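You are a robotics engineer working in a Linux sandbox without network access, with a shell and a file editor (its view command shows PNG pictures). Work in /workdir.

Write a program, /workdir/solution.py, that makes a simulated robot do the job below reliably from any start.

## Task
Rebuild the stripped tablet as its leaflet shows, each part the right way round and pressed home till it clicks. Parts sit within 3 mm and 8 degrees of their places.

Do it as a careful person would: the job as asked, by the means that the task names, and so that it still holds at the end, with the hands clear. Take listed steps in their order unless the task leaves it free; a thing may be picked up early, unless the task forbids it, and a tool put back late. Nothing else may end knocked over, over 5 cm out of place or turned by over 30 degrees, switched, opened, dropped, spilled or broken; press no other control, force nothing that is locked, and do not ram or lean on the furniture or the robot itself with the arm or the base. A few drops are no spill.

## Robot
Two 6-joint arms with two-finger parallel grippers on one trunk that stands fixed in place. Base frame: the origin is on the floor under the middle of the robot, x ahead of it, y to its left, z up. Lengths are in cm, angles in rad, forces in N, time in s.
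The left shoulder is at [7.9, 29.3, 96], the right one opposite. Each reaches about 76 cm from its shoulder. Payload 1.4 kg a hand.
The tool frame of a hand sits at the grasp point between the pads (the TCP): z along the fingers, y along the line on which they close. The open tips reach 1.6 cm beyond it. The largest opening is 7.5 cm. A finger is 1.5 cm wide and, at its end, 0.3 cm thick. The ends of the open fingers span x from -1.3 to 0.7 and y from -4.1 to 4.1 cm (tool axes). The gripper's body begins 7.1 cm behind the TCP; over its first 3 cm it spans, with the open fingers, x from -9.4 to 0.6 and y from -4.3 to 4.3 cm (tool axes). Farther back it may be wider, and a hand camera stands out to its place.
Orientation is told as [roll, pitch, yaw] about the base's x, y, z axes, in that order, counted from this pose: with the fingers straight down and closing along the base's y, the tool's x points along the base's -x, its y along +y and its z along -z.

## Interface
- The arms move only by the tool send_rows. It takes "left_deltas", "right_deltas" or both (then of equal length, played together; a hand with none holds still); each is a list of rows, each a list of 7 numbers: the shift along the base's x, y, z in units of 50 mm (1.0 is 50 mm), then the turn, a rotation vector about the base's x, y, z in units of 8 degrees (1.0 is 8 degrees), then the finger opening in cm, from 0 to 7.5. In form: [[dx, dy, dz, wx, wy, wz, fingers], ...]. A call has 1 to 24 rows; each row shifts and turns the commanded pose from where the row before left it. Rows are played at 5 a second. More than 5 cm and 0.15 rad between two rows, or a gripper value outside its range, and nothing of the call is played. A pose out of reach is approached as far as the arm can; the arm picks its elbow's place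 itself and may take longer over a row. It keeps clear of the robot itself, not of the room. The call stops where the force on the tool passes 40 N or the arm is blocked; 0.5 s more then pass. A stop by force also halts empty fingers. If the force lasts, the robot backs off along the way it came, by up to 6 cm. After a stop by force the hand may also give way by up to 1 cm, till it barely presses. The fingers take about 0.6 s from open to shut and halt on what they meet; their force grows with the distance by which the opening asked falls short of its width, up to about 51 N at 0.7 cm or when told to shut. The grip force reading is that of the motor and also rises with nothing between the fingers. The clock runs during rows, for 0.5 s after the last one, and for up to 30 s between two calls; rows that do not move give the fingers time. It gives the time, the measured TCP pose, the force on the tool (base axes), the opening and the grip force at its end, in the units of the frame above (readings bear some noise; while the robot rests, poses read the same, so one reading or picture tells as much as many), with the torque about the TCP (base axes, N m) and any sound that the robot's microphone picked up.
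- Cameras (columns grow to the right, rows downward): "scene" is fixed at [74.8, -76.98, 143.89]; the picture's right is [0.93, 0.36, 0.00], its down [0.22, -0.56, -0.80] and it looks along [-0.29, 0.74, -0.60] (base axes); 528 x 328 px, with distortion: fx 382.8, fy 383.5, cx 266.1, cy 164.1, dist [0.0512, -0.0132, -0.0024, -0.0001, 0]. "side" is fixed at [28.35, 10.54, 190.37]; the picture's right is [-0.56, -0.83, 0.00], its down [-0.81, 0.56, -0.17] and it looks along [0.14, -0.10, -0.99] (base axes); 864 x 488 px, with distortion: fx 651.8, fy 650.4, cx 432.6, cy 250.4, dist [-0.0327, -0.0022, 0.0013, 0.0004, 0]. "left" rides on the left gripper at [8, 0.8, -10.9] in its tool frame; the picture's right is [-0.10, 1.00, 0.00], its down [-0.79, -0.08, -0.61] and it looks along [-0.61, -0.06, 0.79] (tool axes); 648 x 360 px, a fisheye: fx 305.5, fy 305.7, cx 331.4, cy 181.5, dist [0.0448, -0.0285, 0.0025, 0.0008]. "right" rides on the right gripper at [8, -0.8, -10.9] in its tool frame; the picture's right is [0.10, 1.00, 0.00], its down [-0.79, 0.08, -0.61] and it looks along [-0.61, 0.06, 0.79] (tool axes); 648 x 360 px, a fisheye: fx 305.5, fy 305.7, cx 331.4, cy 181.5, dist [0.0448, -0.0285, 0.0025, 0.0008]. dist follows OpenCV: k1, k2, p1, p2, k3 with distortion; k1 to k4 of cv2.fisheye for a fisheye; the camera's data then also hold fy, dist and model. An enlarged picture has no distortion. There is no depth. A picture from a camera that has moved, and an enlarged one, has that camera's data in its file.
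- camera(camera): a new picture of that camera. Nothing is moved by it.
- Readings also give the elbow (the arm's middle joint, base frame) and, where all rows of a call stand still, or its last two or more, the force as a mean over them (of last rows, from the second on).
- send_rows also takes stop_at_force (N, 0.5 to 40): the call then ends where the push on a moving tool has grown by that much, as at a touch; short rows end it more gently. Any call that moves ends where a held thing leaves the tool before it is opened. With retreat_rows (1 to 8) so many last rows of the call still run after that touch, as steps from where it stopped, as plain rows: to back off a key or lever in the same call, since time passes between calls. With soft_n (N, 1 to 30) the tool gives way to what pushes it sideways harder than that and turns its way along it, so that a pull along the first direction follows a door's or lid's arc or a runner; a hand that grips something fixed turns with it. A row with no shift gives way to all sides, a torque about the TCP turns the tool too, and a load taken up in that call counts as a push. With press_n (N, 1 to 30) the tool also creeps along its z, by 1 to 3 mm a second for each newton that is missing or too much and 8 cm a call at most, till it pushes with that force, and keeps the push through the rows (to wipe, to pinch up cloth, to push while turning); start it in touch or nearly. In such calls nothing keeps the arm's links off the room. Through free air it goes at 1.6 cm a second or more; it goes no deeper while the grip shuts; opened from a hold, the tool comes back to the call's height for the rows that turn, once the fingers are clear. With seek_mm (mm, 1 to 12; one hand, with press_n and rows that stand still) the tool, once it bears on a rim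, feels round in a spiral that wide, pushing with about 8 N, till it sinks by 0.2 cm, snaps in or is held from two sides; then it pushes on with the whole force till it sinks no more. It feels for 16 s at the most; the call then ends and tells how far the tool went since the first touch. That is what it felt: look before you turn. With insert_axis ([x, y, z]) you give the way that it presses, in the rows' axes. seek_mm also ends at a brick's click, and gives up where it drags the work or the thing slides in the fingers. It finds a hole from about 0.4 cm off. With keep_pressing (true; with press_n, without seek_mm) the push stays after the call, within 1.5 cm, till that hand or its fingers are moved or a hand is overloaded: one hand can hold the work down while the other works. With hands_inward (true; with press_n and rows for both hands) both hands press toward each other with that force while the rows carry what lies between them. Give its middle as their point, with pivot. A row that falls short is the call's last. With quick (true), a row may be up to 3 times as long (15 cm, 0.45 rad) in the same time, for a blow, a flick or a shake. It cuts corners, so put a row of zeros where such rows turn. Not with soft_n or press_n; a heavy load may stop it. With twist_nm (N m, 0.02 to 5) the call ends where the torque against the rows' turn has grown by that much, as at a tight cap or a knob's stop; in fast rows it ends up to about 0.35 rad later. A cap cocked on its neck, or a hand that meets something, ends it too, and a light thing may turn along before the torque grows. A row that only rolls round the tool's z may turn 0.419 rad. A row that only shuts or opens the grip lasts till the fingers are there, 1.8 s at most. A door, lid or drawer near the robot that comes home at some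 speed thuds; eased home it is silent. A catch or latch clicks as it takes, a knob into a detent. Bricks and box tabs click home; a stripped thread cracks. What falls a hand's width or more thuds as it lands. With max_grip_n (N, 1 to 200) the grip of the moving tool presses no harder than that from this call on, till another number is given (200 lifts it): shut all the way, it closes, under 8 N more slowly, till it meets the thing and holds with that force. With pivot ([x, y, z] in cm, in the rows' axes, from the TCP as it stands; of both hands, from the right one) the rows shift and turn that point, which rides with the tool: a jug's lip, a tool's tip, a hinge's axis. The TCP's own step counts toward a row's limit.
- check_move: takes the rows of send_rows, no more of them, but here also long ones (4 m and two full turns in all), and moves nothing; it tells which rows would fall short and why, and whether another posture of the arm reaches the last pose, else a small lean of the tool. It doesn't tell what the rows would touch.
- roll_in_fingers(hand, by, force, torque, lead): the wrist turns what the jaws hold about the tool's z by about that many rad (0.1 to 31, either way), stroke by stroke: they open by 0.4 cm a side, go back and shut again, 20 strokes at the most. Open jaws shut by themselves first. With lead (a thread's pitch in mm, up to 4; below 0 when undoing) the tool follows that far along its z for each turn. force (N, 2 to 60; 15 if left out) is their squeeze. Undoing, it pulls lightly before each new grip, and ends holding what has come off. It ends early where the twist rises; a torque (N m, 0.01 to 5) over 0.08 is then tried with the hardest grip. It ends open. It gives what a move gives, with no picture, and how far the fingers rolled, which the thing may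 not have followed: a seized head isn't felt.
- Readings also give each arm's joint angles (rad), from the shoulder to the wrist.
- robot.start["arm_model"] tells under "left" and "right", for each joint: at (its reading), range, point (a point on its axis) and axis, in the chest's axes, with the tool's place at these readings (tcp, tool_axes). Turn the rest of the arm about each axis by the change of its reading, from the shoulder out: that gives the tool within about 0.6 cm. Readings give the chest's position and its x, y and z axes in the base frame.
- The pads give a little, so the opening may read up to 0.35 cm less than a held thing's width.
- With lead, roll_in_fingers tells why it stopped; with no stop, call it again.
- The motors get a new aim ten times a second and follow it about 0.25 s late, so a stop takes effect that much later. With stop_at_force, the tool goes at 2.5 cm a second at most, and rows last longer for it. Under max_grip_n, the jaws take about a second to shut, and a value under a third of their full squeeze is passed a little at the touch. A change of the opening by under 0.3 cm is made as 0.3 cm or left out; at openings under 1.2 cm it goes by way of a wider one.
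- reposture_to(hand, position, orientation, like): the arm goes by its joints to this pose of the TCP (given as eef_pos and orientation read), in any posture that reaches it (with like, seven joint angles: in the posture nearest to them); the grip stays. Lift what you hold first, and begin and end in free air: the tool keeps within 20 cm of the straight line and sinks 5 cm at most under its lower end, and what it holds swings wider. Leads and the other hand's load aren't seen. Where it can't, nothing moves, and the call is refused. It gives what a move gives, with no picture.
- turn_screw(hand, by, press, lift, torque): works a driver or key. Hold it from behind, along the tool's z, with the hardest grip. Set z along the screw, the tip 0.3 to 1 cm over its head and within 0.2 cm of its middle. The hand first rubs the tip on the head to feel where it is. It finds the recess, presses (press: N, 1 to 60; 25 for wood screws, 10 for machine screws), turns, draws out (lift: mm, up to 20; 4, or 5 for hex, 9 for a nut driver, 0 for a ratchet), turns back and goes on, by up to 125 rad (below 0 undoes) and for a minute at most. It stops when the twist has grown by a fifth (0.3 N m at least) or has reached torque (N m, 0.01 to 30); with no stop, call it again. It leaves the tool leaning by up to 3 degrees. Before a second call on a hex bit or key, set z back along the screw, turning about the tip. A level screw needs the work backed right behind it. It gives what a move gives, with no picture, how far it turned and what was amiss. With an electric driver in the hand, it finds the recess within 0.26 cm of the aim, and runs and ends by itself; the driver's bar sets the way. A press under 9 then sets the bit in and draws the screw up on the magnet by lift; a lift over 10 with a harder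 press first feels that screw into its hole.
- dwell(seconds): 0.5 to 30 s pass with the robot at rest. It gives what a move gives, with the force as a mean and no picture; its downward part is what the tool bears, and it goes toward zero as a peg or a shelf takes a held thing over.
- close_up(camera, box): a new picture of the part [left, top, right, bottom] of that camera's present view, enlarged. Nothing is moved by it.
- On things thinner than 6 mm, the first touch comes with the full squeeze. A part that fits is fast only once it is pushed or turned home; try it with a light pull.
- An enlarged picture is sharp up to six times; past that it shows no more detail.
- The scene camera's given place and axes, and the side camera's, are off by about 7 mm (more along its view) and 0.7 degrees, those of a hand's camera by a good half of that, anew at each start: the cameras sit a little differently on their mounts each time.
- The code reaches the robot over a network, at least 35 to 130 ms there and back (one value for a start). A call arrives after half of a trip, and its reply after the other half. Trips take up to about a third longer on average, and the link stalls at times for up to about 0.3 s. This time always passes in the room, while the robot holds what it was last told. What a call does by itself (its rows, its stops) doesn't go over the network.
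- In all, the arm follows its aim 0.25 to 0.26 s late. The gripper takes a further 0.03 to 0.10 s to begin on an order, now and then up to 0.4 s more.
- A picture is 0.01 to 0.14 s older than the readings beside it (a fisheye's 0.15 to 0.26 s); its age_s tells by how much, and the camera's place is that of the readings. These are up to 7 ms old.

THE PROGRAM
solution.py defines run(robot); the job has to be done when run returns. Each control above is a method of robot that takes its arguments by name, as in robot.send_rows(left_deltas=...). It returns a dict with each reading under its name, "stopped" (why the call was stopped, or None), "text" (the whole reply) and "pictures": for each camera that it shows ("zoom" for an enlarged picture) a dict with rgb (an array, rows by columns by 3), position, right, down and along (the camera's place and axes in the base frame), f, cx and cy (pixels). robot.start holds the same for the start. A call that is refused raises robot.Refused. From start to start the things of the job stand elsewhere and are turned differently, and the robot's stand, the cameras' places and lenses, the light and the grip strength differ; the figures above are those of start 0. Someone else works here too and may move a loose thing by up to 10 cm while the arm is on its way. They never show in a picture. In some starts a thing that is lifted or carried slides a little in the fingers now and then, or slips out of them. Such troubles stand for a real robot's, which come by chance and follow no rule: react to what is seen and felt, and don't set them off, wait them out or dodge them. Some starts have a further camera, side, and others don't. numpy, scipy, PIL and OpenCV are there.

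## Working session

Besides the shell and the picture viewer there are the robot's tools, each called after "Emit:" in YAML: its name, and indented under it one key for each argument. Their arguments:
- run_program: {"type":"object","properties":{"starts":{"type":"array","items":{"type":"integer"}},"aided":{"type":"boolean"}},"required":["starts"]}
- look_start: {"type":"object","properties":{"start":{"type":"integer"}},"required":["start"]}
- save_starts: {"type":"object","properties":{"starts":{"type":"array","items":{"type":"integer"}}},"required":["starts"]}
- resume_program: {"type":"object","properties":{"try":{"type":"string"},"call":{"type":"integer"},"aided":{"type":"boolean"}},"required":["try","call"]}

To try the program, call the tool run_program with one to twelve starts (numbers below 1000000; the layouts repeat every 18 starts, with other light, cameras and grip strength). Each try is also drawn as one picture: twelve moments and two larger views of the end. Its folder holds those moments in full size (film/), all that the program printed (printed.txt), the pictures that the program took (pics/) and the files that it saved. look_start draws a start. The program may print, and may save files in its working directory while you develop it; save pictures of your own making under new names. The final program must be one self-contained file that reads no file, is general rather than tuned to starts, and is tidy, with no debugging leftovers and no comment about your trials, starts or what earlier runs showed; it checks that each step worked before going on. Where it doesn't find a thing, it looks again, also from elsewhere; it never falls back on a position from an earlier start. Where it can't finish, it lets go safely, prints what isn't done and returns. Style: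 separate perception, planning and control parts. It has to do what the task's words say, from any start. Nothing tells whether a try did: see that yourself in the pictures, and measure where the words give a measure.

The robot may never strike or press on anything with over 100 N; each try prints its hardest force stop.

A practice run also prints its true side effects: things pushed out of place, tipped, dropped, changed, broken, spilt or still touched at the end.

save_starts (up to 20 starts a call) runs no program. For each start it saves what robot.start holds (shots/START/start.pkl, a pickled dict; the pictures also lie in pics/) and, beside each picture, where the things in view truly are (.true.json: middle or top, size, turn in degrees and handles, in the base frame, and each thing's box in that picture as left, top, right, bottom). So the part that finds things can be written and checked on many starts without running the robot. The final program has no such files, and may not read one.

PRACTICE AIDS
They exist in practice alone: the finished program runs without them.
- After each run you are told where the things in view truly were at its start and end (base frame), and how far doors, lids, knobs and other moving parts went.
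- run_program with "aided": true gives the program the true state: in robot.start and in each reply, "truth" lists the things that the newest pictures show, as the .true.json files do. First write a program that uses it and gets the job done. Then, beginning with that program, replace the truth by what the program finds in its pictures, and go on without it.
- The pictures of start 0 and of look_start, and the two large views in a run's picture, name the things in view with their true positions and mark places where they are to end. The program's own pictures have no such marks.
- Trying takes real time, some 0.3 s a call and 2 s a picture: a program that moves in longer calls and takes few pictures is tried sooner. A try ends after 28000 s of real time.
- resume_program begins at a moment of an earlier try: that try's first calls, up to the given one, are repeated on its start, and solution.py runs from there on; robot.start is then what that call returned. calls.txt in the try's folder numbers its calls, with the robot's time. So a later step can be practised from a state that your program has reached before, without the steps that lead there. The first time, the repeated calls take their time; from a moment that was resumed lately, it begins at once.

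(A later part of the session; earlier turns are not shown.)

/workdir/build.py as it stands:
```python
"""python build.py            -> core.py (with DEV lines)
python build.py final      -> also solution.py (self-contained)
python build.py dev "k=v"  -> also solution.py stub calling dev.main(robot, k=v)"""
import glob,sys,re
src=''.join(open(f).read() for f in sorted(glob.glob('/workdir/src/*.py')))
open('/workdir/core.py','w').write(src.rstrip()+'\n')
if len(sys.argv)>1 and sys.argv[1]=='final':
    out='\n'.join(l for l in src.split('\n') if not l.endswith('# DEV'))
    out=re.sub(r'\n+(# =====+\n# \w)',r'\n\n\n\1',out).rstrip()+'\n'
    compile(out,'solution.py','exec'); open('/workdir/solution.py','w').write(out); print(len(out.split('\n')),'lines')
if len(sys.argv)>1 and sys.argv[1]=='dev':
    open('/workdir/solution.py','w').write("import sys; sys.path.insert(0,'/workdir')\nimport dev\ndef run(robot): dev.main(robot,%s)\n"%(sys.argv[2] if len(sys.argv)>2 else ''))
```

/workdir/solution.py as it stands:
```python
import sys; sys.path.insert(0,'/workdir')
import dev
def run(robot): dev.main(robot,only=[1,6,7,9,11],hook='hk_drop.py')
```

```bash
cd /workdir && cat src/50_sk*
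```

```text
Tolerance = namedtuple("Tolerance", "along across height tilt yaw")     # across is the way the fingers close
WIDE_VIEW = [150, 0, 510, 220]
PARKING = 26, 48, 96            # x, distance from the middle, z


class Skills:
    """What the hands can do with a thing, each under the eye of their cameras."""

    def __init__(self, robot):
        self.scene = Scene()
        self.arms = [Arm(robot, side) for side in ("left", "right")]
        self.planner = Planner(self.scene, self.arms)

    @property
    def shell(self):
        return self.scene.bases["shell"].anchor

    def other(self, arm):
        return self.arms[arm is self.arms[0]]

    # -- getting about

    def park(self, arm):
        x, y, z = PARKING
        y *= np.sign(arm.chain.points[0, 1])
        arm.synchronise()
        above = lifted(arm.tool, np.clip(86 - arm.tool[2, 3], 0, 8))
        arm.travel(arm.chain.solve(above), arm.chain.solve(pose((x, y, z), leaning(np.sign(y) * 0.7, 0))))
        arm.parked = True

    def load(self, arm):
        return next((thing for thing in self.scene.things if thing.holder is arm), None)

    def cruising_height(self, arm, here, hand, anchor):
        """How high the fingertips must be for the hand and its load to pass over all between two poses."""
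        load = self.load(arm)
        body = [BULK, *(BLADE + (0, side * (max(arm.width, arm.opening) / 2 + 0.5), 0) for side in (-1, 1))]
        body = np.vstack(body + ([apply(load.local, load.model.skin[::3])] if load else []))
        start, end = (arm.belief.joints(lifted(T, 3), anchor) for T in (here, hand))
        height = MAT_TOP + 1.0
        for q in np.linspace(start, end, int(np.abs(end - start).max() / 0.06 + apart(here, hand) / 3) + 2):
            T = arm.belief.hand(q, anchor)
            points = apply(T, body)
            height = max(height, T[2, 3] + (self.scene.ceiling(points, 2.2) - points[:, 2]).max())
        return height + (1.3 + 0.06 * load.model.radius if load else 2.5)

    def surface(self, arm, anchor):
        """Raise the fingertips over whatever lies between them."""
        tips = arm.hand(anchor)[None, :3, 3]
        depth = self.scene.ceiling(tips, 0.5)[0] + 0.3 - tips[0, 2]
        if depth > 0:
            arm.sink(-depth - 0.4)

    def go(self, arm, hand, anchor, opening, alone=True):
        """Take the hand to a pose, low over whatever is on the way."""
        if alone and not self.other(arm).parked:
            self.park(self.other(arm))
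        arm.synchronise()
        if abs(opening - arm.opening) > 0.3:
            self.surface(arm, anchor)
        arm.opening = opening
        here, arm.parked = arm.hand(anchor), False
        if apart(here, hand) > 2.5 or np.linalg.norm(rotvec(inv(here) @ hand)) > 0.3:
            height = self.cruising_height(arm, here, hand, anchor)
            ends = [lifted(T, max(0, height - T[2, 3])) for T in (here, hand)]
            arm.travel(*(arm.belief.joints(T, anchor) for T in ends), 2.8 if self.load(arm) else 4.0)
            if hand[2, 3] > height - 0.3:
                return
        elif hand[2, 3] > here[2, 3] + 1:
            return arm.travel(*(arm.belief.joints(T, anchor) for T in (lifted(here, hand[2, 3] - here[2, 3]), hand)))
        self.glide(arm, hand, anchor)

    def glide(self, arm, hand, anchor):
        tool = arm.belief.tool(hand, anchor)
        if arm.chain.inverse(tool)[1] < 0.15:
            raise Setback("out of reach")
        arm.glide(arm.chain.solve(tool))

    def servo(self, arm, anchor, look, target, point, tolerance, hover=0.0, tries=14):
        """Look and step till a point of the hand (in its own frame) is where target() wants it.
        With `hover` it ends that much higher, on the arc along which the shoulder will lower it."""
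        gain, last = np.ones(6), np.zeros(6)
        for count in range(tries + 1):
            look()
            tool = arm.belief.tool(target(), anchor, q=arm.q)
            if arm.chain.inverse(tool)[1] < 0.15:
                raise Setback("out of reach")
            goal, lever = arm.chain.solve(tool), arm.lever(anchor, point)
            spin = arm.chain.jacobian(arm.q)[3:]
            if np.linalg.norm(np.r_[lever[:2], 8 * spin] @ (goal - arm.q)) > (2.8 if hover else 1.2):
                raise Setback("the work is not where it was")
            across = unit(arm.tool[:3, 1] * (1, 1, 0))
            weights = np.vstack([np.cross(across, (0, 0, 1)) @ lever / tolerance.along, across @ lever / tolerance.across,
                                 spin[:2] / tolerance.tilt, spin[2] / tolerance.yaw])
            if hover:
                weights -= np.outer(weights[:, 1], lever[2] / lever[2, 1])
            error, excess = weights @ (goal - arm.q), lever[2] @ (arm.q - goal) - hover
            LOG("      servo", (error * (tolerance.along, tolerance.across, tolerance.tilt, tolerance.tilt, tolerance.yaw)).round(3), "z %.2f" % excess, "|e| %.1f" % np.linalg.norm(error))  # DEV
            level = abs(excess) < tolerance.height * (1 + 0.04 * count)
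            if np.linalg.norm(error) < 1.2 + 0.05 * count and level or count == tries:
                return
            steps, wrist = np.zeros(6), weights[:, 3:]
            steps[3:] = np.linalg.solve(wrist.T @ wrist + 100 * np.eye(3), wrist.T @ error)
            if np.linalg.norm(error - weights @ steps) > 0.9 + 0.04 * count or abs(excess) > 1.5:
                goal[1] += hover / lever[2, 1]
                arm.glide(goal)
                gain, last = np.ones(6), np.zeros(6)
            elif not level:
                arm.sink(excess)
            else:
                stuck = (steps * last > 0) & (np.abs(steps) > 0.6 * np.abs(last))
                gain, last = np.where(stuck, np.minimum(1.6 * gain, 3.0), 1.0), steps
                arm.nudge(steps + np.clip((gain - 1) * steps, -0.005, 0.005))

    # -- looking

    def observe(self, arm, thing, reach=3.0, sure=False):
        """Take a picture and update where a lying thing is, and the hand with it. Returns how well it showed.
        One that doesn't show is looked for, unless it is sure to be where it was."""
        picture = arm.picture()
        grounded = self.scene.sight(arm, picture, thing.anchor, [thing], reach)
        score, local, firm = self.scene.track(arm, picture, thing, grounded)
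        if score < 0.6 and not sure:
            thing.lost = True
            found = self.scene.hunt(picture, arm.camera(thing.anchor), thing, thing.pose[:3, 3], 4.0, score < 0.45)
            if found and found[0][0] > max(0.55, score + 0.1):
                thing.rest(thing.anchor, found[0][1], False)
                score, local, firm = self.scene.track(arm, picture, thing, grounded)
            if score < 0.45:
                raise Setback(f"the {thing.kind} is not where it was")
        if score > 0.45:
            thing.local, thing.firm, thing.lost = local, firm, False
        return score

    def inspect(self, arm, thing):
        """Take a picture and update where the hand is, and a held thing in it."""
        self.check_grip(arm, thing)
        picture = arm.picture()
        self.scene.sight(arm, picture, thing.anchor, reach=4.0 * (thing.kind != "cover"))
        result = self.scene.measure(arm, picture, thing, thing.grasped, (0.08, 0.08, 0.02, 0.02, 0.02, 0.04), 0.2)
        if result.score < 0.6 or misfit(thing.model, result.pose, thing.grasped) > 0.12:
            loose = self.scene.measure(arm, picture, thing, thing.grasped, (0.5, 0.5, 0.15, 0.15, 0.15, 0.1), 0.9)
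            if loose.score > max(0.45, result.score + 0.03):
                LOG("   SLID", unstep(inv(thing.grasped) @ loose.pose))  # DEV
                result, thing.grasped = loose, loose.pose
        if result.score > 0.45:
            thing.local = result.pose

    def watch(self, arm, thing):
        """Update where the cover is, which hides the shell from the hand above it, by the other hand's view."""
        eye = self.other(arm)
        if eye.parked:
            self.go(eye, self.planner.post(eye), self.shell, OPEN, alone=False)
            eye.relax()
        picture = eye.picture()
        self.scene.sight(eye, picture, self.shell, reach=3.0)
        expected = inv(self.shell.pose) @ thing.pose
        result = max((self.scene.measure(eye, picture, thing, expected, (1, 1, 0.5, 0.05, 0.05, 0.05), slack)
                      for slack in (0.4, 1.5)), key=lambda r: r.score)
        if result.score < 0.4:
            raise Setback(f"the {thing.kind} does not show")
        if thing.holder:
            noise = np.diag(np.repeat([0.01, 0.001], 3) ** 2)
            arm.belief.note(arm.q, self.shell, self.shell.pose @ result.pose @ inv(thing.local), noise)
        else:
            thing.local = result.pose
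        LOG("   watch", unstep(result.pose), TRUTH(thing))  # DEV
        return result.score

    def check_grip(self, arm, thing):
        if arm.width < min(HANDLING[thing.kind].size or thing.model.size[:2]) - 0.55:
            thing.rest(thing.anchor, levelled(thing.pose, MAT_TOP), False)
            thing.lost = True
            raise Setback(f"the {thing.kind} is not in the fingers")

    def look_at(self, point, anchor, distance, view=CLOSE_VIEW, **choice):
        """Take a hand to where it sees a point. Returns the arm, its picture and whether the anchor showed."""
        vantage = self.planner.vantage(point, anchor, distance, **choice)
        if vantage is None:
            raise Setback("nowhere to look from")
        arm, hand = vantage
        self.go(arm, hand, anchor, OPEN)
        picture = arm.picture(view)
        return arm, picture, self.scene.sight(arm, picture, anchor, reach=11.0)

    # -- handling

    def pick(self, hold, thing):
        """Close the fingers on a thing, and find how it sits in them."""
        arm, grip, anchor, model = hold.arm, hold.grip, thing.anchor, thing.model
        planned = hold.pose @ grip.hand
        hover, gap = thing.top - apply(planned, BLADE[:4])[:, 2].min() + 0.5, (hold.opening - grip.width) / 2
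        middle = np.array([-FINGER_END / 2, 0, 0])

        def target():
            swing = turn((0, 0, yaw_of(thing.pose @ inv(hold.pose))))
            return pose(apply(thing.pose @ inv(hold.pose), planned[:3, 3]), swing @ planned[:3, :3])

        def look(reach=3.0):
            self.observe(arm, thing, reach)
            if misfit(model, thing.pose, hold.pose) > 2.0 or tilt_of(thing.pose @ inv(hold.pose)) > 0.22:
                raise Setback(f"the {thing.kind} has moved")

        self.go(arm, lifted(target(), hover + 3), anchor, hold.opening)
        look(11.0)
        self.glide(arm, lifted(target(), hover), anchor)
        tilt, along = min(0.06, 0.15 / grip.width), 0.12 if thing.kind == "motor" else 0.2
        self.servo(arm, anchor, look, target, middle, Tolerance(along, min(0.2, 0.4 * gap), 0.3, tilt, 0.04), hover)
        excess, tips = arm.hand(anchor)[2, 3] - target()[2, 3], fingertips(target(), hold.opening)
        if (self.scene.ground(tips, [thing]) - tips[:, 2]).max() > -0.08:
            arm.sink(excess + 0.35, True)     # a thin part on flat ground is taken with the tips on that ground
        else:
            arm.sink(excess)
            self.servo(arm, anchor, look, lambda: lifted(target(), -0.09), middle,
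                       Tolerance(1.6 * along, 0.25, 0.2, 2 * tilt, 0.08), tries=5)
        self.close(arm, thing, hold)
        arm.sink(-0.9)
        self.check_grip(arm, thing)

    def close(self, arm, thing, hold):
        arm.fingers(0, max_grip_n=40 if thing.kind == "cover" else 22)
        try:
            if abs(arm.width - hold.grip.width + 0.1) > 0.4:
                raise Setback(f"the fingers missed the {thing.kind}")
            hand = arm.hand(thing.anchor)
            across = unit(hand[:3, 1] * (1, 1, 0))
            centred = pose(across * (across @ (hand[:3, 3] - thing.pose[:3, 3]))) @ thing.pose
            thing.rest(thing.anchor, centred, thing.firm)
            self.observe(arm, thing, sure=True)
        except Setback:
            arm.fingers(hold.opening)
            arm.sink(-1.5)
            raise
        thing.local = thing.grasped = inv(arm.hand(thing.anchor)) @ thing.pose
        thing.holder = arm
        LOG("   closed w %.2f" % arm.width, "tips at", inv(thing.local)[:3, 3])  # DEV

    def place(self, hold, thing, anchor, allowed, watched=False):
        """Put a held thing down at the hold's pose, with no corner farther off than allowed."""
        arm, model = hold.arm, thing.model
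        thing.anchor, floor = anchor, apply(hold.pose, model.corners)[:, 2].min()
        tips = fingertips(hold.pose @ inv(thing.local), arm.width)
        drop = np.clip((self.scene.ground(tips) - tips[:, 2]).max(), 0, 0.5)    # the fingertips land first by so much
        goal, hover = lifted(hold.pose, drop), 0.5 + 0.03 * model.radius
        tolerance = Tolerance(0.45 * allowed, 0.45 * allowed, 0.22, min(0.05, max(0.2, 0.4 * allowed) / model.radius),
                              0.4 * allowed / model.radius)

        def target():
            return goal @ inv(thing.local)

        def gap():
            return apply(thing.pose, model.corners)[:, 2].min() - floor - drop

        def look():
            self.watch(arm, thing) if watched else self.inspect(arm, thing)

        if watched:
            self.inspect(arm, thing)
        doubt = arm.belief.doubt(arm.belief.joints(target(), anchor), anchor)[2]
        self.go(arm, lifted(target(), hover + (4.5 if watched else min(2.5, 1.2 + 3 * doubt))), anchor, 0.0)
        look()
        self.glide(arm, lifted(target(), hover), anchor)
        for attempt in range(5):
            self.servo(arm, anchor, look, target, thing.local[:3, 3], tolerance, hover)
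            for _ in range(3):
                arm.sink(gap() + 0.13 + 1.5 * arm.belief.doubt(arm.q, anchor)[2], True)
                look()
                LOG("   landed", unstep(inv(goal) @ thing.pose), "gap %.2f drop %.2f" % (gap(), drop))  # DEV
                if gap() < 0.13:
                    break
            if misfit(model, thing.pose, goal) < allowed * (1 + 0.1 * attempt):
                break
            if attempt < 4:
                arm.sink(gap() - hover)
        T = levelled(thing.pose, floor)
        arm.fingers(hold.opening)
        thing.rest(anchor, T, thing.kind != "cover")
        anchor.jolt(0.1)
        arm.sink(HANDLING[thing.kind].tips - model.high[2] - 0.9)
        self.watch(arm, thing) if watched else self.observe(arm, thing)
        LOG("   lies", unstep(inv(levelled(goal, floor)) @ thing.pose))  # DEV
        return arm

    def turn_back(self, thing, hold, hand, anchor):
        """Take a toppled part, turn the hand to a pose low over the mat and let it go there."""
        arm = hold.arm
        self.pick(hold, thing)
        thing.anchor = anchor
        self.go(arm, lifted(hand, 0.8), anchor, 0.0)
        arm.sink(1.0, True)
        self.check_grip(arm, thing)
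        thing.rest(anchor, thing.pose, False)
        thing.lost = True
        arm.fingers(arm.width + 1.5)
        arm.sink(-2.5)

    def touch(self, poke, thing, point, look, precision):
        """Set closed fingers lightly on a point of a thing."""
        arm, anchor = poke.arm, thing.anchor
        offset = pose(-point()) @ poke.hand

        def target():
            return pose(point()) @ offset

        near = apart(arm.hand(anchor), target()) < 2.5
        if near:
            self.surface(arm, anchor)
            arm.fingers(0)
        self.go(arm, lifted(target(), 0.8 if near else 3.0), anchor, 0.0)
        if not near:
            look()
            self.glide(arm, lifted(target(), 0.8), anchor)
        self.servo(arm, anchor, look, target, poke.tip, Tolerance(precision, precision, 0.45, 0.1, 0.2), 0.8)
        arm.sink(arm.hand(anchor)[2, 3] - target()[2, 3] + 0.35, True)
        return -arm.lever(anchor, poke.tip)[2] / STIFFNESS      # the aim's offset for each newton downwards

    def press(self, thing, spot, forces, prefer):
        """Push a thing down at a spot in short, ever firmer strokes till it clicks."""
        def point():
            return apply(thing.pose, (*spot, thing.model.height(np.array([spot], float))[0]))

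        def look():
            self.scene.sight(poke.arm, poke.arm.picture(), thing.anchor, reach=3.0)

        poke = self.planner.poke(thing, point(), max(forces), prefer)
        if poke is None:
            raise Setback(f"the {thing.kind} is out of reach")
        arm, clicks = poke.arm, poke.arm.clicks
        newton = self.touch(poke, thing, point, look, min(0.3, 0.15 * thing.model.size[:2].min()))
        base = arm.q + arm.lead(SHOULDER)
        arm.ramp(base + 5 * newton, 2)
        for force in forces:
            if arm.clicks > clicks:
                break
            aims = [base + share * newton for share in (0.5 * force, force, force, force, 0.5 * force, 5)]
            arm.send(aims, quick=True)
            LOG("   pushed", force, "lag %.1f" % np.linalg.norm(arm.chain.forward(aims[1])[:3, 3] - arm.tool[:3, 3]), "tip", apply(inv(thing.pose) @ arm.hand(thing.anchor), poke.tip))  # DEV
        arm.ramp(arm.rest(), 2)
        arm.sink(-1.2)
        thing.anchor.jolt(0.4)
        return arm

    def slide(self, thing, spots, shift, force, look):
        """Move a thing along under a fingertip, set on the handiest of some spots.
        Returns the arm and how far the fingertip went."""
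        spots = np.c_[spots, thing.model.height(np.array(spots, float))]
        pokes = [(self.planner.poke(thing, apply(thing.pose, spot), force, shift=shift), spot) for spot in spots]
        if not any(poke for poke, _ in pokes):
            raise Setback(f"the {thing.kind} is out of reach")
        poke, spot = min(pokes, key=lambda item: item[0].cost if item[0] else np.inf)
        arm, anchor = poke.arm, thing.anchor
        LOG("   slide", thing.kind, arm.side, "spot", spot, "shift", shift, "pitch %.0f" % np.degrees(tilt_of(poke.hand @ pose(rot=DOWN))))  # DEV
        newton = self.touch(poke, thing, lambda: apply(thing.pose, spot), lambda: look(arm), 0.35)
        start = arm.hand(anchor)
        goal = arm.belief.joints(pose(shift) @ start, anchor)
        drag = 0.5 * unit(shift) @ arm.lever(anchor, poke.tip) / STIFFNESS      # against the friction on the ground
        arm.ramp(arm.q + arm.lead(SHOULDER) + force * newton, 3)
        arm.glide(goal, 0.6, force * (newton + drag))
        for _ in range(3):
            went = (apply(arm.hand(anchor), poke.tip) - apply(start, poke.tip))
            LOG("   went", went, "hand turned", rotvec(arm.hand(anchor)[:3, :3] @ start[:3, :3].T), "lag", arm.aim - arm.q)  # DEV
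            if np.linalg.norm(shift - went) < 0.8:
                break
            arm.ramp(arm.aim + goal - arm.q, 4)
        went = (apply(arm.hand(anchor), poke.tip) - apply(start, poke.tip)) * (1, 1, 0)
        arm.ramp(arm.rest(), 2)
        arm.sink(-2.0)
        return arm, went

    def drag(self, thing, shift):
        """Slide a loose thing to where it can be taken."""
        spots = np.array(list(itertools.product((-1, 0, 1), repeat=2))) * np.maximum(thing.model.size[:2] / 2 - 1.3, 0)
        arm, went = self.slide(thing, np.unique(spots, axis=0), shift, 6, lambda arm: self.observe(arm, thing))
        thing.rest(thing.anchor, pose(went) @ thing.pose, False)
        thing.drags += 1
        self.observe(arm, thing)
        LOG("   dragged to", thing.pose[:3, 3], "yaw %.0f tilt %.0f" % (np.degrees(yaw_of(thing.pose)), np.degrees(tilt_of(thing.pose))))  # DEV
```

```bash
cd /workdir && cat src/60_job*; cat dev.py hk_drop.py hk_opts.py
```

```text
# ============================================================================
# Job
# ============================================================================

SETTLED = 0.11          # a part may be let go when no corner is farther off its seat than this
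PRESSABLE = 0.22        # ... and pressed when none is farther off than this
STROKES = 12, 18, 24, 30, 36    # the ever firmer pushes that take a part home
ATTEMPTS = 14
MISHAPS = Setback, np.linalg.LinAlgError, cv2.error, ValueError
LOOKOUTS = (30, 99, -5), (39, 103, 20)      # x, z and lean in degrees of a hand that overlooks the table


class Job(Skills):
    """The leaflet's steps, each checked before the next is begun."""

    def __init__(self, robot):
        super().__init__(robot)
        self.robot = robot
        self.cameras = [name for name in ("side", "scene") if name in robot.start["pictures"]]
        self.worker = None      # the hand that handled a part last
        self.left, self.trouble = list(SEATS), None

    # -- finding things

    def enlarged(self, camera, overview, centre, radius):
        """A fixed camera's close-up of a place on the mat; None if that is out of its view."""
        square = np.c_[rounded(*centre[:2], 2 * radius, 2 * radius), np.full(4, MAT_TOP + 0.5)]
        uv = np.clip(overview.project(apply(inv(overview.told), square)), 0, overview.shape[::-1])
        if np.ptp(uv, axis=0).min() < 20:
            return None
        view = np.r_[uv.min(0), uv.max(0)].round().astype(int).tolist()
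        return Picture(self.robot.close_up(camera=camera, box=view)["pictures"]["zoom"])

    def overviews(self, hands=False):
        """Pictures of the whole table as (camera, picture): the fixed cameras', then the hands' if wanted."""
        for arm in self.arms:
            if not arm.parked:
                self.park(arm)
        for camera in self.cameras:
            yield camera, Picture(self.robot.camera(camera=camera)["pictures"][camera])
        for arm in self.arms if hands else ():
            for x, z, degrees in LOOKOUTS:
                arm.parked = False
                arm.glide(arm.chain.solve(pose((x, arm.chain.points[0, 1] * 0.6, z), leaning(0, np.radians(degrees)))), 4.0)
                yield arm.side, Picture(self.robot.camera(camera=arm.side)["pictures"][arm.side])
            self.park(arm)

    def locate(self, name):
        """The pose of the shell, a tray or the cover, from the first camera that shows it well."""
        group = [(MODELS[name], np.eye(4))]
        group += [(MODELS[kind], flat(x, y, PEDESTAL)) for kind, x, y in TRAYS.get(name, []) if kind != "battery"]
        height = MAT_TOP + {"shell": SHELL_FLOOR, "cover": 0}.get(name, TRAY_FLOOR)
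        yaws = np.radians(np.arange(-180, 180, 5) if name == "cover" else np.arange(-150, -29, 5))
        best = 0.0, None
        for camera, overview in self.overviews(hands=True):
            tilt = 0.03 if camera in self.cameras else 0.08
            for _, T in search(overview, overview.told, group, np.array([50, 8, height]), 48, yaws, 2):
                picture = self.enlarged(camera, overview, T[:3, 3], group[0][0].radius + 3)
                for flip in (0, np.pi)[:1 + (name == "cover")] if picture else ():
                    guess = inv(picture.told) @ T @ flat(0, 0, 0, flip)
                    result = fit(picture, group, guess, (2, 2, 2, tilt, tilt, 0.1), slack=1.5)
                    TRACE("locate " + name + " " + camera, None, picture, [(m, result.pose @ P) for m, P in group], [], result)  # DEV
                    if result.score > best[0] and result.count > 100:
                        best = result.score, levelled(at_height(picture.told @ result.pose, picture.told, height))
                if best[0] > 0.55:
                    return best[1]
        if best[0] < 0.35:
            raise Setback(f"the {name} was not found")
        return best[1]

    def survey(self):
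        """Find the shell, the trays, the cover and the batteries."""
        for name in ("shell", *TRAYS):
            self.scene.add_base(name, self.insist(self.locate, name))
        self.scene.add("cover", self.shell, inv(self.shell.pose) @ self.insist(self.locate, "cover"), False)
        self.planner.choose_berth()
        batteries = [self.scene.add("battery", self.shell, np.eye(4), False) for _ in range(2)]
        for battery in batteries:
            battery.lost = True
        candidates = self.insist(self.scan, batteries[0])
        for arm in self.arms:
            self.insist(self.calibrate, arm)
        for battery in batteries:
            self.confirm(battery, candidates)

    def insist(self, action, *arguments):
        """Do something, again after a setback."""
        for _ in range(2):
            try:
                return action(*arguments)
            except MISHAPS:
                LOG("   SETBACK", __import__("traceback").format_exc()[-200:])  # DEV
                continue
        return action(*arguments)

    def scan(self, thing):
        """Where the fixed cameras' close-ups show things like a lost one, the likeliest first."""
        found = []
        for camera, overview in self.overviews():
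            for x, y in itertools.product((-42, -14, 14, 42), (-6, 16)):
                centre = apply(self.scene.mat, (x, y, 0))
                picture = self.enlarged(camera, overview, centre, 20)
                found += self.scene.hunt(picture, picture.told, thing, centre, 16, False) if picture else []
        distinct = []
        for _, T in sorted(found, key=lambda item: -item[0]):
            distinct += [T] if all(apart(T, U) > 4.5 for U in distinct) else []
        return distinct[:5]

    def calibrate(self, arm):
        """Find where the arm's camera sits relative to its fingertips, and the shell relative to both."""
        pictures, side = [], np.sign(arm.chain.points[0, 1])
        for x, y in ((-5, -4), (-8, -1), (-3, 0), (-6, 2), (0, -4), (-9, -4)):
            vantage = self.planner.vantage(apply(self.shell.pose, (x * side, y, 0)), self.shell, 22, [arm])
            self.go(arm, vantage[1], self.shell, OPEN)
            pictures.append(arm.picture())
            mount = find_fingertips(pictures, arm.mount, arm.width) if len(pictures) > 2 else None
            if mount is not None:
                LOG("   mount", arm.side, mount[:3, 3] - arm.mount[:3, 3])  # DEV
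                arm.mount = mount
                break
        else:
            raise Setback(f"the {arm.side} hand's camera does not show its fingertips")
        if not self.scene.sight(arm, pictures[-1], self.shell, reach=7.0):
            if not self.look_at(self.shell.pose[:3, 3], self.shell, 32, WIDE_VIEW, arms=[arm])[2]:
                raise Setback("the shell does not show to the hand")

    def look_for(self, thing, place, distance, reach):
        """Look for a lost thing round a place with a hand's camera. Returns the best find's quality and pose."""
        anchor, point = self.scene.nearest_anchor(place), np.r_[place[:2, 3], MAT_TOP + 0.5]
        try:
            arm, picture, _ = self.look_at(point, anchor, distance, WIDE_VIEW if thing.model.radius > 4 else CLOSE_VIEW)
        except Setback:
            return 0.0, None
        return next(iter(self.scene.hunt(picture, arm.camera(anchor), thing, point, reach)), (0.0, None))

    def confirm(self, thing, candidates):
        """Take a close look at likely places of a lost thing, till one of them holds it."""
        while candidates:
            quality, T = self.look_for(thing, candidates.pop(0), 20 + 0.6 * thing.model.radius, 5.0)
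            if quality > 0.58:
                LOG("   found", thing.kind, "%.2f" % quality, T[:3, 3], "yaw %.0f tilt %.0f" % (np.degrees(yaw_of(T)), np.degrees(tilt_of(T))))  # DEV
                thing.rest(self.scene.nearest_anchor(T), T, False)
                return True
        return False

    def find(self, thing):
        """Look for a lost thing where it was and round there, then over the whole mat. False if it isn't found."""
        def sweep(places, distance):
            for place in places:
                _, T = self.look_for(thing, place, distance, 10.0)
                if T is not None and self.confirm(thing, [T]):
                    return True
            return False

        was = thing.pose
        near = [was] + [was @ flat(0, 0, 0, angle) @ flat(9, 0) for angle in np.radians(np.arange(0, 360, 60))]
        mat = [self.scene.mat @ flat(x, y) for x in range(-48, 49, 12) for y in (-12, -1, 10, 21)]
        return (sweep(near, 26) or self.confirm(thing, self.scan(thing))
                or sweep(sorted(mat, key=lambda T: apart(T, was)), 26) or sweep(near, 21))

    # -- the steps

    def carry(self, thing, goal, allowed, aside=False):
        """Take a thing one leg of its way to the goal."""
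        if thing.toppled:
            return self.put_down(thing) if thing.holder else self.right(thing)
        held = thing.holder and Hold(0, thing.holder, Grip(0, inv(thing.local), thing.holder.width + 0.15), None, None)
        starts = [held] if held else self.planner.holds(thing, thing.pose, thing.anchor, True)
        effort = min((start.cost + start.grip.cost for start in starts), default=np.inf)
        if effort > 4.5:
            cost, shift = self.planner.haul(thing)
            LOG("   haul %.1f against %.1f" % (cost, effort), shift)  # DEV
            if cost + 1.5 + 3 * thing.drags < effort:
                return self.drag(thing, shift)
        route = self.planner.route(thing, goal, starts, aside)
        if held and not route:
            return self.put_down(thing)
        if not route:
            raise Setback(f"the {thing.kind} is out of reach")
        start, end, anchor, final = route
        LOG("   route", start.arm.side, "cost %.1f + %.1f" % (start.cost, end.cost), "pitch %.0f" % np.degrees(tilt_of(start.grip.hand @ pose(rot=DOWN))), "at", start.grip.hand[:3, 3], "w %.1f open %.1f" % (start.grip.width, end.opening), start.opening, "final" if final else unstep(inv(self.shell.pose) @ end.pose), "tilt %.2f" % tilt_of(end.pose))  # DEV
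        if not held:
            self.pick(start, thing)
        self.worker = self.place(end, thing, anchor, allowed if final else 0.4 + 0.08 * thing.model.radius, final and thing.kind == "cover")

    def right(self, thing):
        """Take one step towards setting a toppled part upright."""
        plan = self.planner.righting(thing)
        if plan is None or plan[0].cost > 9 + 4 * thing.drags:
            shift = self.planner.haul(thing)[1]
            if shift is not None:
                return self.drag(thing, shift)
        if plan is None:
            raise Setback(f"the {thing.kind} has toppled out of reach")
        LOG("   righting", plan[0].arm.side, "cost %.1f" % plan[0].cost, "tilt %.0f ->" % np.degrees(tilt_of(thing.pose)), "%.0f" % np.degrees(tilt_of(plan[1] @ inv(plan[0].grip.hand))), "hand tilt %.0f -> %.0f" % tuple(np.degrees(tilt_of(H @ pose(rot=DOWN))) for H in (thing.pose @ plan[0].grip.hand, plan[1])), "w %.1f at" % plan[0].grip.width, plan[1][:3, 3])  # DEV
        self.turn_back(thing, *plan)

    def put_down(self, thing):
        """Lay a held thing down right where it is."""
        arm, anchor = thing.holder, thing.anchor
        T = lifted(thing.pose, -self.scene.clearance(thing, thing.pose))
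        arm.glide(arm.belief.joints(lifted(T, 0.5) @ inv(thing.local), anchor))
        arm.sink(0.9, True)
        arm.fingers(arm.width + 1.2)
        thing.rest(anchor, T, False)
        arm.sink(-2.0)

    def in_the_way(self, thing):
        """Whether a loose thing lies on the shell, on its berth or on top of another part."""
        if self.planner.on_berth(thing.model, thing.pose):
            return True
        others = [t for t in self.scene.lying([thing]) if t.kind not in TRAYS and t.kind != "battery"]
        skip = [t for t in self.scene.things if t not in others or t.pose[2, 3] > thing.pose[2, 3] - 0.1 and t.kind != "shell"]
        return self.scene.under(thing.model, thing.pose, skip, 0.3).max() > MAT_TOP

    def persist(self, thing, action, attempts=ATTEMPTS):
        """Repeat an action on a thing till it says that it is done, getting over setbacks."""
        for _ in range(attempts):
            try:
                if thing.holder:
                    self.check_grip(thing.holder, thing)
                if thing.lost and not self.find(thing):
                    self.trouble = f"the {thing.kind} was not found"
                    return False
                if action():
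                    return True
            except MISHAPS as setback:
                LOG("   SETBACK", setback if isinstance(setback, Setback) else __import__("traceback").format_exc())  # DEV
                self.trouble = str(setback)
        return False

    def clear_batteries(self):
        """Move batteries that are in the way onto the mat."""
        goal = self.shell.pose @ flat(0, -1.2)
        for battery in [t for t in self.scene.things if t.kind == "battery" and not t.fixed]:
            def clear():
                if battery.holder or self.in_the_way(battery):
                    return self.carry(battery, goal, 0.6, aside=True)
                return True

            LOG("== clear battery", battery.pose[:3, 3])  # DEV
            self.persist(battery, clear)

    def move_shell(self, goal, top, spot):
        """Slide the shell to a goal by a fingertip on a spot of the thing that is on top."""
        def look(arm, limit=2.5):
            self.scene.sight(arm, arm.picture(), self.shell, reach=10.0, limit=limit)

        def step_on():
            shift = (goal[:3, 3] - self.shell.pose[:3, 3]) * (1, 1, 0)
            LOG("   shell at", unstep(inv(self.scene.mat) @ self.shell.pose))  # DEV
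            if np.linalg.norm(shift) < 2:
                return True
            arm, went = self.slide(top, [spot], shift, 10, look)
            self.scene.move_anchor(self.shell, pose(went) @ self.shell.pose)
            look(arm, 0.0)

        self.persist(top, step_on, 5)

    def home(self, seat):
        """A seat's pose, as the shell and the main board now lie."""
        frame = self.shell.pose
        if seat.kind in ON_MAIN_BOARD:
            frame = self.scene.first("main board").pose @ inv(flat(*SEATS[0].at))
        return frame @ flat(*seat.at)

    def fit_part(self, seat):
        """Bring a part to its seat and press it home. False if that failed."""
        spare = [t for t in self.scene.things if t.kind == seat.kind and not t.fixed]
        thing = min(spare, key=lambda t: apart(t.pose, self.home(seat)) + 100 * t.lost)
        slack = 1.5 if seat.kind in ("heat sink", "ribbon") else 1.0
        spots, tried = HANDLING[seat.kind].spots, []
        for arm in self.arms:
            arm.clicks = 0

        def step_on():
            if not thing.holder and any(arm.pops for arm in self.arms):
                return self.refasten(thing)
            home = self.home(seat)
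            off = np.inf if thing.holder or thing.toppled else misfit(thing.model, thing.pose, home)
            if any(arm.clicks for arm in self.arms) and off < 0.45:
                return self.check_seated(thing, seat)
            if off > PRESSABLE * slack * (0.6 if tried else 1) or len(tried) > len(spots):
                tried.clear()
                return self.carry(thing, lifted(home, PROUD), SETTLED * slack)
            thing.firm = True
            tried.append(spots[len(tried) % len(spots)])
            self.worker = self.press(thing, tried[-1], STROKES, self.worker)
            if not self.worker.clicks:
                self.look_over(thing)

        CHECKPOINT(self, "== fit " + seat.kind)  # DEV
        self.trouble = "it did not click home"
        return self.persist(thing, step_on)

    def refasten(self, thing):
        """Something has popped loose while a part was handled: press its neighbours till one clicks."""
        def gap(other):
            beyond = np.abs(apply(inv(other.pose) @ thing.pose, thing.model.points)[:, :2]) - other.model.size[:2] / 2
            return np.linalg.norm(np.maximum(beyond, 0), axis=1).min()

        def bare(other):
            return self.scene.ground(other.pose[None, :3, 3])[0] < other.pose[2, 3] + other.model.high[2] + 0.02

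        neighbours = [t for t in self.scene.things if t.fixed and gap(t) < 2.5 and bare(t)]
        for other in sorted(neighbours, key=gap)[:3]:
            for arm in self.arms:
                arm.clicks = 0
            LOG("   refasten", other.kind)  # DEV
            if self.press(other, HANDLING[other.kind].spots[0], STROKES[:4], self.worker).clicks:
                break
        for arm in self.arms:
            arm.clicks = arm.pops = 0

    def look_over(self, thing, sure=False):
        """See how a part lies after it has been pressed. Returns how well it showed."""
        if thing.kind == "cover":
            thing.firm = False
            return self.watch(self.worker, thing)
        return self.observe(self.worker, thing, sure=sure)

    def check_seated(self, thing, seat):
        """After a click, see that the part lies in its seat; if in doubt, look again from above."""
        home = self.home(seat)
        thing.rest(self.shell, home, True)
        thing.fixed = self.look_over(thing, True) > 0.6 and misfit(thing.model, thing.pose, home) < 0.3
        if not thing.fixed and thing.kind != "cover":
            thing.rest(self.shell, home, True)
            self.worker = self.look_at(home[:3, 3], self.shell, 19)[0]
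            if self.look_over(thing) < 0.75 and misfit(thing.model, thing.pose, home) < 0.6:
                thing.rest(self.shell, home, True)
        home = self.home(seat)
        LOG("   DONE", seat.kind, REPORT(self, thing, home))  # DEV
        thing.fixed = misfit(thing.model, thing.pose, home) < 0.3
        if thing.fixed:
            thing.rest(self.shell, levelled(home @ step(0.6 * unstep(inv(home) @ thing.pose)), home[2, 3]), True)
        for arm in self.arms:
            arm.clicks = 0
        return thing.fixed

    def finish(self):
        """Let go of everything and take the hands clear."""
        for arm in self.arms:
            try:
                for thing in [t for t in self.scene.things if t.holder is arm]:
                    self.put_down(thing)
                if not arm.parked:
                    self.park(arm)
            except Setback as setback:
                print(f"The {arm.side} hand could not be taken clear: {setback}.")

    def run(self):
        try:
            if not self.scene.things:
                self.survey()
            CHECKPOINT(self, "surveyed")  # DEV
            self.clear_batteries()
            self.move_shell(self.planner.berth, self.scene.bases["shell"], (0, -3))
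            while self.left and self.fit_part(self.left[0]):
                del self.left[0]
            if not self.left and apart(self.shell.pose, self.scene.mat) > 3:
                self.move_shell(self.scene.mat, self.scene.first("cover"), (0, 0))
        except MISHAPS as setback:
            self.trouble = str(setback)
        finally:
            self.finish()
        if self.left:
            print(f"Not done ({self.trouble}): {', '.join(seat.kind for seat in self.left)}.")
        else:
            print("Done: every part has clicked home.")


def run(robot):
    Job(robot).run()
import core,pickle,time,os,traceback,shutil
from core import *
np.set_printoptions(precision=3,suppress=True,linewidth=200)
N=[0]; SPY=[None]; T0=time.time()
NAMES={'tablet main board':'main board','tablet socket board':'socket board','large shield can':'large can','small shield can':'small can','copper heat sink':'heat sink','tablet ribbon':'ribbon','vibration motor':'motor','tablet speaker':'speaker','tablet battery':'battery'}
def log(*a):
    s=SPY[0]
    with open('log.txt','a') as f: print('%4d %6.1f'%(s.n,s.clock) if s else '',*a,file=f)
def trace(tag,arm,picture,group,context,result):
    if not hasattr(picture,'n'):
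        N[0]+=1; picture.n=N[0]
    key={id(m):k for k,m in MODELS.items()}
    os.makedirs('tr',exist_ok=True)
    f='tr/%04d.pkl'%picture.n
    if not os.path.exists(f):
        pickle.dump(dict(jpg=cv2.imencode('.jpg',picture.rgb.astype(np.uint8),[1,90,cv2.IMWRITE_JPEG_SAMPLING_FACTOR,cv2.IMWRITE_JPEG_SAMPLING_FACTOR_444])[1],f=picture.f,c=picture.c,lens=picture.lens,dist=picture.dist,told=picture.told,mount=arm.mount if arm else None,width=arm.width if arm else None,side=arm.side if arm else None,q=arm.q if arm else None),open(f,'wb'))
    pickle.dump((tag,[(key[id(m)],T) for m,T in group],[(key[id(m)],T) for m,T in context],result.score),open(f,'ab'))
    log('        #%d %s %.2f %d'%(picture.n,tag,result.score,result.count))
def motion(arm,before,aims):
    with open('arm.pkl','ab') as f: pickle.dump((SPY[0].n,arm.side,before,np.array(aims),arm.q,arm.play.copy(),arm.width),f)
def report(job,thing,home):
    s=SPY[0]; txt=str(unstep(inv(home)@thing.pose))
    c=[t for t in s.truth or [] if NAMES.get(t['name'],t['name']).split()[-1] in thing.kind and np.hypot(*(np.array(t['centre'][:2])-home[:2,3]))<2]
    return txt+' '+' '.join('TRUE %s %s yaw %s tilt %s z %s'%(t['name'],t['centre'],t['yaw'],t['tilt'],t['foot_top_z']) for t in c)
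def truth(thing):
    t={k:v for x in SPY[0].truth or [] for k in ('cover','shell') for v in [x] if k in x['name']}
    return ' '.join('%s %s %s %s %s'%(k,v['centre'],v['yaw'],v['tilt'],v['foot_top_z']) for k,v in t.items())
class Spy:
    """counts calls, keeps last truth"""
    def __init__(s,robot): s.r=robot; s.n=0; s.truth=robot.start.get('truth'); s.start=robot.start; s.Refused=robot.Refused; s.clock=0; s.pics=0; SPY[0]=s
    def __getattr__(s,name):
        f=getattr(s.r,name)
        def g(**k):
            s.n+=1; s.pics+=name in('close_up','camera')
            r=f(**k); s.truth=r.get('truth') or s.truth; s.clock=float(r['text'].split('clock:')[1].split()[0]) if 'clock:' in r['text'] else s.clock; s.last=r
            if r.get('stopped'): log('   STOPPED',name,r['stopped'])
            return r
        return g
class P(pickle.Pickler):
    def persistent_id(s,o):
        if isinstance(o,Spy): return 'spy'
        if isinstance(o,Model): return next(k for k,m in MODELS.items() if m is o)
class U(pickle.Unpickler):
    def find_class(s,m,n): return Job if n=='Dropper' else super().find_class(m,n)
    def persistent_load(s,k): return SPY[0] if k=='spy' else MODELS[k]
def checkpoint(job,name):
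    os.makedirs('ck',exist_ok=True); s=SPY[0]
    with open('ck/%d.pkl'%s.n,'wb') as f: P(f).dump((job,s.n,N[0]))
    log('CHECKPOINT',s.n,name,'pics %d real %.0fs cpu %.0fs'%(s.pics,time.time()-T0,time.process_time()))
def main(robot,only=None,resume=None,noside=False,hook=None):
    """only: indexes of SEATS to do; resume: (run, call)"""
    robot=Spy(robot); core.TRACE=trace; core.MOTION=motion; core.LOG=log; core.REPORT=report; core.TRUTH=truth; core.CHECKPOINT=checkpoint
    shutil.copy('/workdir/core.py','core_used.txt')
    num=int(os.getcwd().split('start')[-1].split('/')[0]) if 'start' in os.getcwd() else -1
    only,resume,noside,hook=(v.get(num) if isinstance(v,dict) else v for v in (only,resume,noside,hook))
    if noside: robot.start['pictures'].pop('side',None)
    try:
        if resume:
            job,robot.n,N[0]=U(open('/workdir/runs/%s/ck/%d.pkl'%resume,'rb')).load()
        else: job=Job(robot)
        if only is not None: job.left=[s for k,s in enumerate(SEATS) if k in only and s in job.left]
        if hook: exec(open('/workdir/'+hook).read(),dict(globals(),job=job,robot=robot))
        else: job.run()
    except Exception:
        log(traceback.format_exc()); print(traceback.format_exc()[-400:])
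    print('calls %d pics %d clock %.0f real %.0f cpu %.0f'%(robot.n,robot.pics,robot.clock,time.time()-T0,time.process_time()))
# practice harness: lets each part fall once on its way, then runs the normal recovery
num=int(os.getcwd().split('start')[-1].split('/')[0]); rng=np.random.default_rng(num)
exec(open('/workdir/hk_opts.py').read())
mode=MODE.get(num,MODE.get(None)); pending=[None]
def true_of(thing):
    c=[t for t in robot.truth or [] if NAMES.get(t['name'],t['name']).split()[-1] in thing.kind and np.hypot(*(np.array(t['centre'][:2])-thing.pose[:2,3]))<12]
    return ' | '.join('%s %s yaw %s tilt %s'%(t['name'][-10:],t['centre'],t['yaw'],t['tilt']) for t in c)
class Dropper(Job):
    def find(self,thing):
        checkpoint(self,'lost '+thing.kind); r=Job.find(self,thing); log('   FIND',r,thing.kind,apply(thing.pose,thing.model.middle),'tilt %.0f'%np.degrees(tilt_of(thing.pose)),'TRUE',true_of(thing)); return r
    def place(self,hold,thing,anchor,allowed,watched=False):
        if pending[0]!=thing.kind or hold.arm is not thing.holder: return Job.place(self,hold,thing,anchor,allowed,watched)
        pending[0]=None; arm=hold.arm
        if mode=='natural':
            raw=Arm.play_rows
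            def cut(self_,rows,**k):
                if len(rows)<7 or self_ is not arm: return raw(self_,rows,**k)
                Arm.play_rows=raw; n=int(rng.uniform(.1,.9)*len(rows))
                raw(self_,rows[:n]+[r[:6]+[min(7.5,float(arm.width)+1.5)] for r in rows[n:n+3]]); arm.opening=0.
                log('   TESTDROP',thing.kind,'from',thing.pose[:3,3]); return 'test drop'
            Arm.play_rows=cut
            try: return Job.place(self,hold,thing,anchor,allowed,watched)
            finally: Arm.play_rows=raw
        for _ in range(300):
            s=rng.uniform(0,1); p=(1-s)*thing.pose[:3,3]+s*hold.pose[:3,3]+np.r_[rng.normal(0,2,2),0]
            p[2]=MAT_TOP+rng.uniform(5,7)+thing.model.radius*.5
            H=pose(p,leaning(rng.uniform(-2,2),np.radians(rng.choice([-55,-40,62,70]))))
            if self.planner.stance(arm,H,thing.anchor,[thing]) is not None and apply(H,BULK)[:,2].min()>MAT_TOP+1.5: break
        self.go(arm,H,thing.anchor,0.)
        log('   TESTDROP',thing.kind,'from',thing.pose[:3,3],'tilt %.0f'%np.degrees(tilt_of(thing.pose)))
        arm.fingers(arm.width+1.5); arm.fingers(0); raise Setback('test drop')
    def fit_part(self,seat):
        pending[0]=seat.kind if seat.kind!='cover' else None
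        if not Job.fit_part(self,seat): log('   FAILED',seat.kind,self.trouble)
        return True
import __main__,sys
sys.modules['dev'].Dropper=Dropper; Dropper.__module__='dev'
job.__class__=Dropper
job.run()
MODE={None:'natural',61:'topple'}
```

```bash
cd /workdir && cp -r src src_027 && python build.py final && grep -n "DEV\|LOG\|TRACE" solution.py | head
```

```text
2444 lines
```

Emit:
run_program:
  starts: [1]
  aided: false

```text
start 1: the program ran to its end; ended at 1461 s after 1217 calls; force stops 0; side effects: none; picture: runs/028_start1/film.png
truly, at the start (base frame, cm): tablet main board middle [35.1, -15.2, 75.6], turned -90.0 degrees; tablet socket board middle [35.1, -25.0, 75.7], turned -90.0 degrees; large shield can middle [28.6, -11.7, 75.5], turned -90.0 degrees; small shield can middle [28.6, -16.9, 75.5], turned -90.0 degrees; copper heat sink middle [28.6, -23.6, 75.5], turned -90.0 degrees; tablet ribbon middle [45.5, -29.6, 75.6], turned -90.0 degrees; rear camera middle [27.3, 49.4, 75.8], turned -94.0 degrees; selfie camera middle [27.0, 45.2, 75.7], turned -94.0 degrees; modem middle [28.6, -30.5, 75.6], turned -90.0 degrees; headphone socket middle [26.7, 40.8, 75.7], turned -94.0 degrees; vibration motor middle [35.1, -30.8, 75.6], turned -90.0 degrees; antenna middle [26.3, 35.7, 75.7], turned -94.0 degrees; antenna middle [32.1, 36.8, 75.7], turned -94.0 degrees; tablet speaker middle [32.9, 47.2, 75.8], turned -94.0 degrees; tablet speaker middle [32.5, 42.2, 75.8], turned -94.0 degrees; tablet battery middle [28.5, 7.6, 74.9], turned -143.0 degrees
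truly, at the end (base frame, cm): tablet main board middle [44.5, 7.8, 74.7], turned -90.0 degrees; tablet socket board middle [32.5, 7.8, 74.8], turned -91.0 degrees; large shield can middle [45.1, 9.2, 75.0], turned -90.0 degrees; small shield can middle [45.1, 6.0, 75.0], turned -90.0 degrees; copper heat sink middle [45.1, 7.8, 75.3], turned -90.0 degrees; tablet ribbon middle [37.9, 7.8, 75.0], turned -92.0 degrees; rear camera middle [44.7, 17.0, 74.9], turned -91.0 degrees; selfie camera middle [45.3, 14.2, 74.8], turned -91.0 degrees; modem middle [40.5, 17.2, 74.8], turned -90.0 degrees; headphone socket middle [39.2, -2.8, 74.9], turned -90.0 degrees; vibration motor middle [38.0, -0.6, 74.8], turned -90.0 degrees; antenna middle [42.6, -1.8, 74.8], turned -90.0 degrees; antenna middle [45.6, 0.4, 74.8], turned -90.0 degrees; tablet speaker middle [34.0, -1.4, 74.9], turned -90.0 degrees; tablet speaker middle [34.1, 17.0, 74.9], turned -90.0 degrees; tablet battery middle [37.9, 3.8, 74.9], turned -91.0 degrees
Done: every part has clicked home.
```

View /workdir/runs/028_start1/film.png

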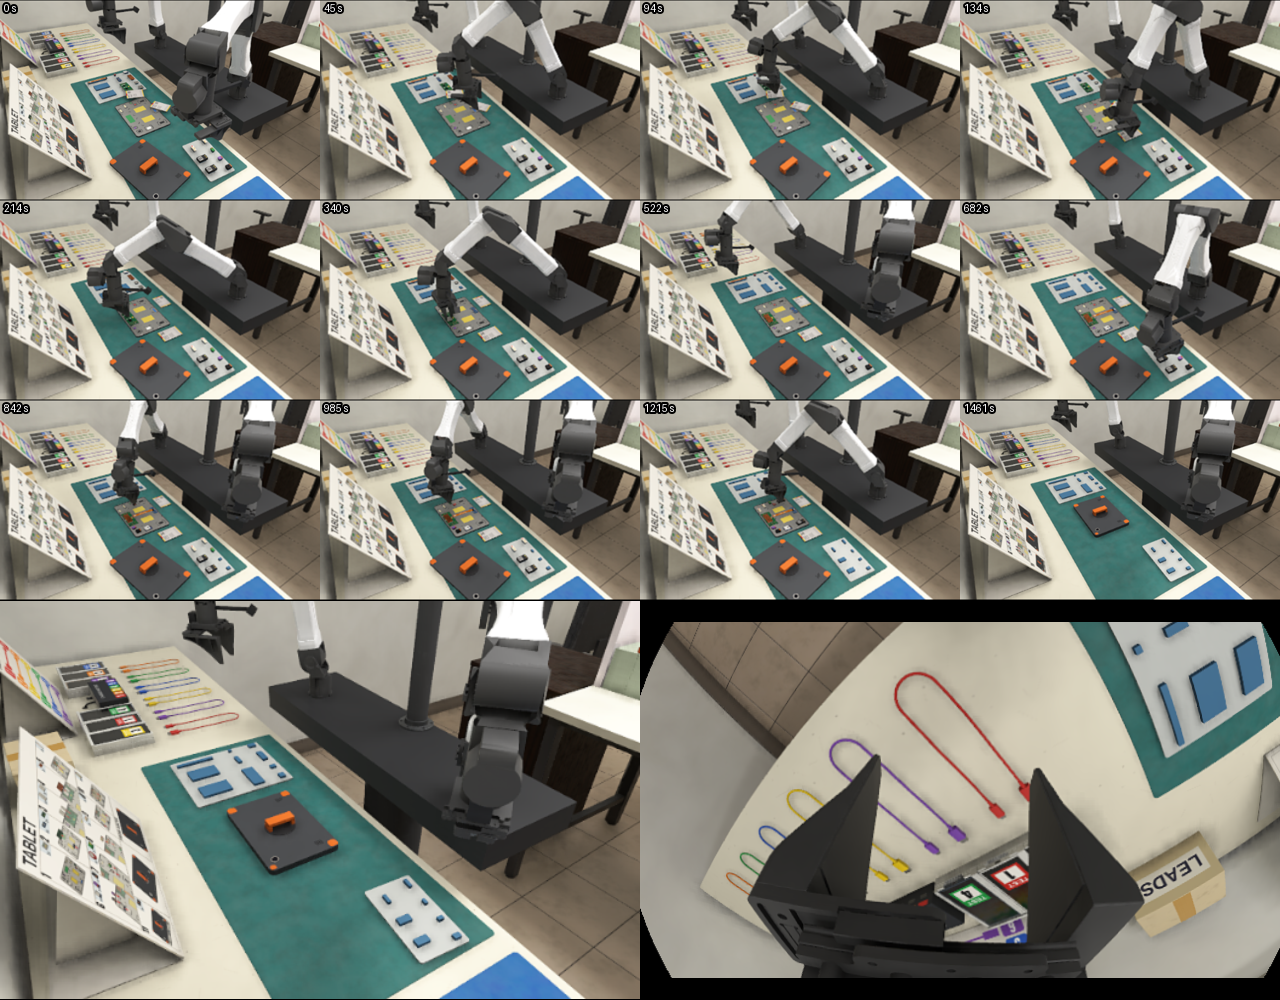

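```bash
cd /workdir && cp solution.py final_028.py && ls runs | tail -5 && df -h . | tail -1
```

```text
026_start53
026_start54
026_start56
027_start61
028_start1
/dev/vda        252G  6.9G   75G   9% /
```

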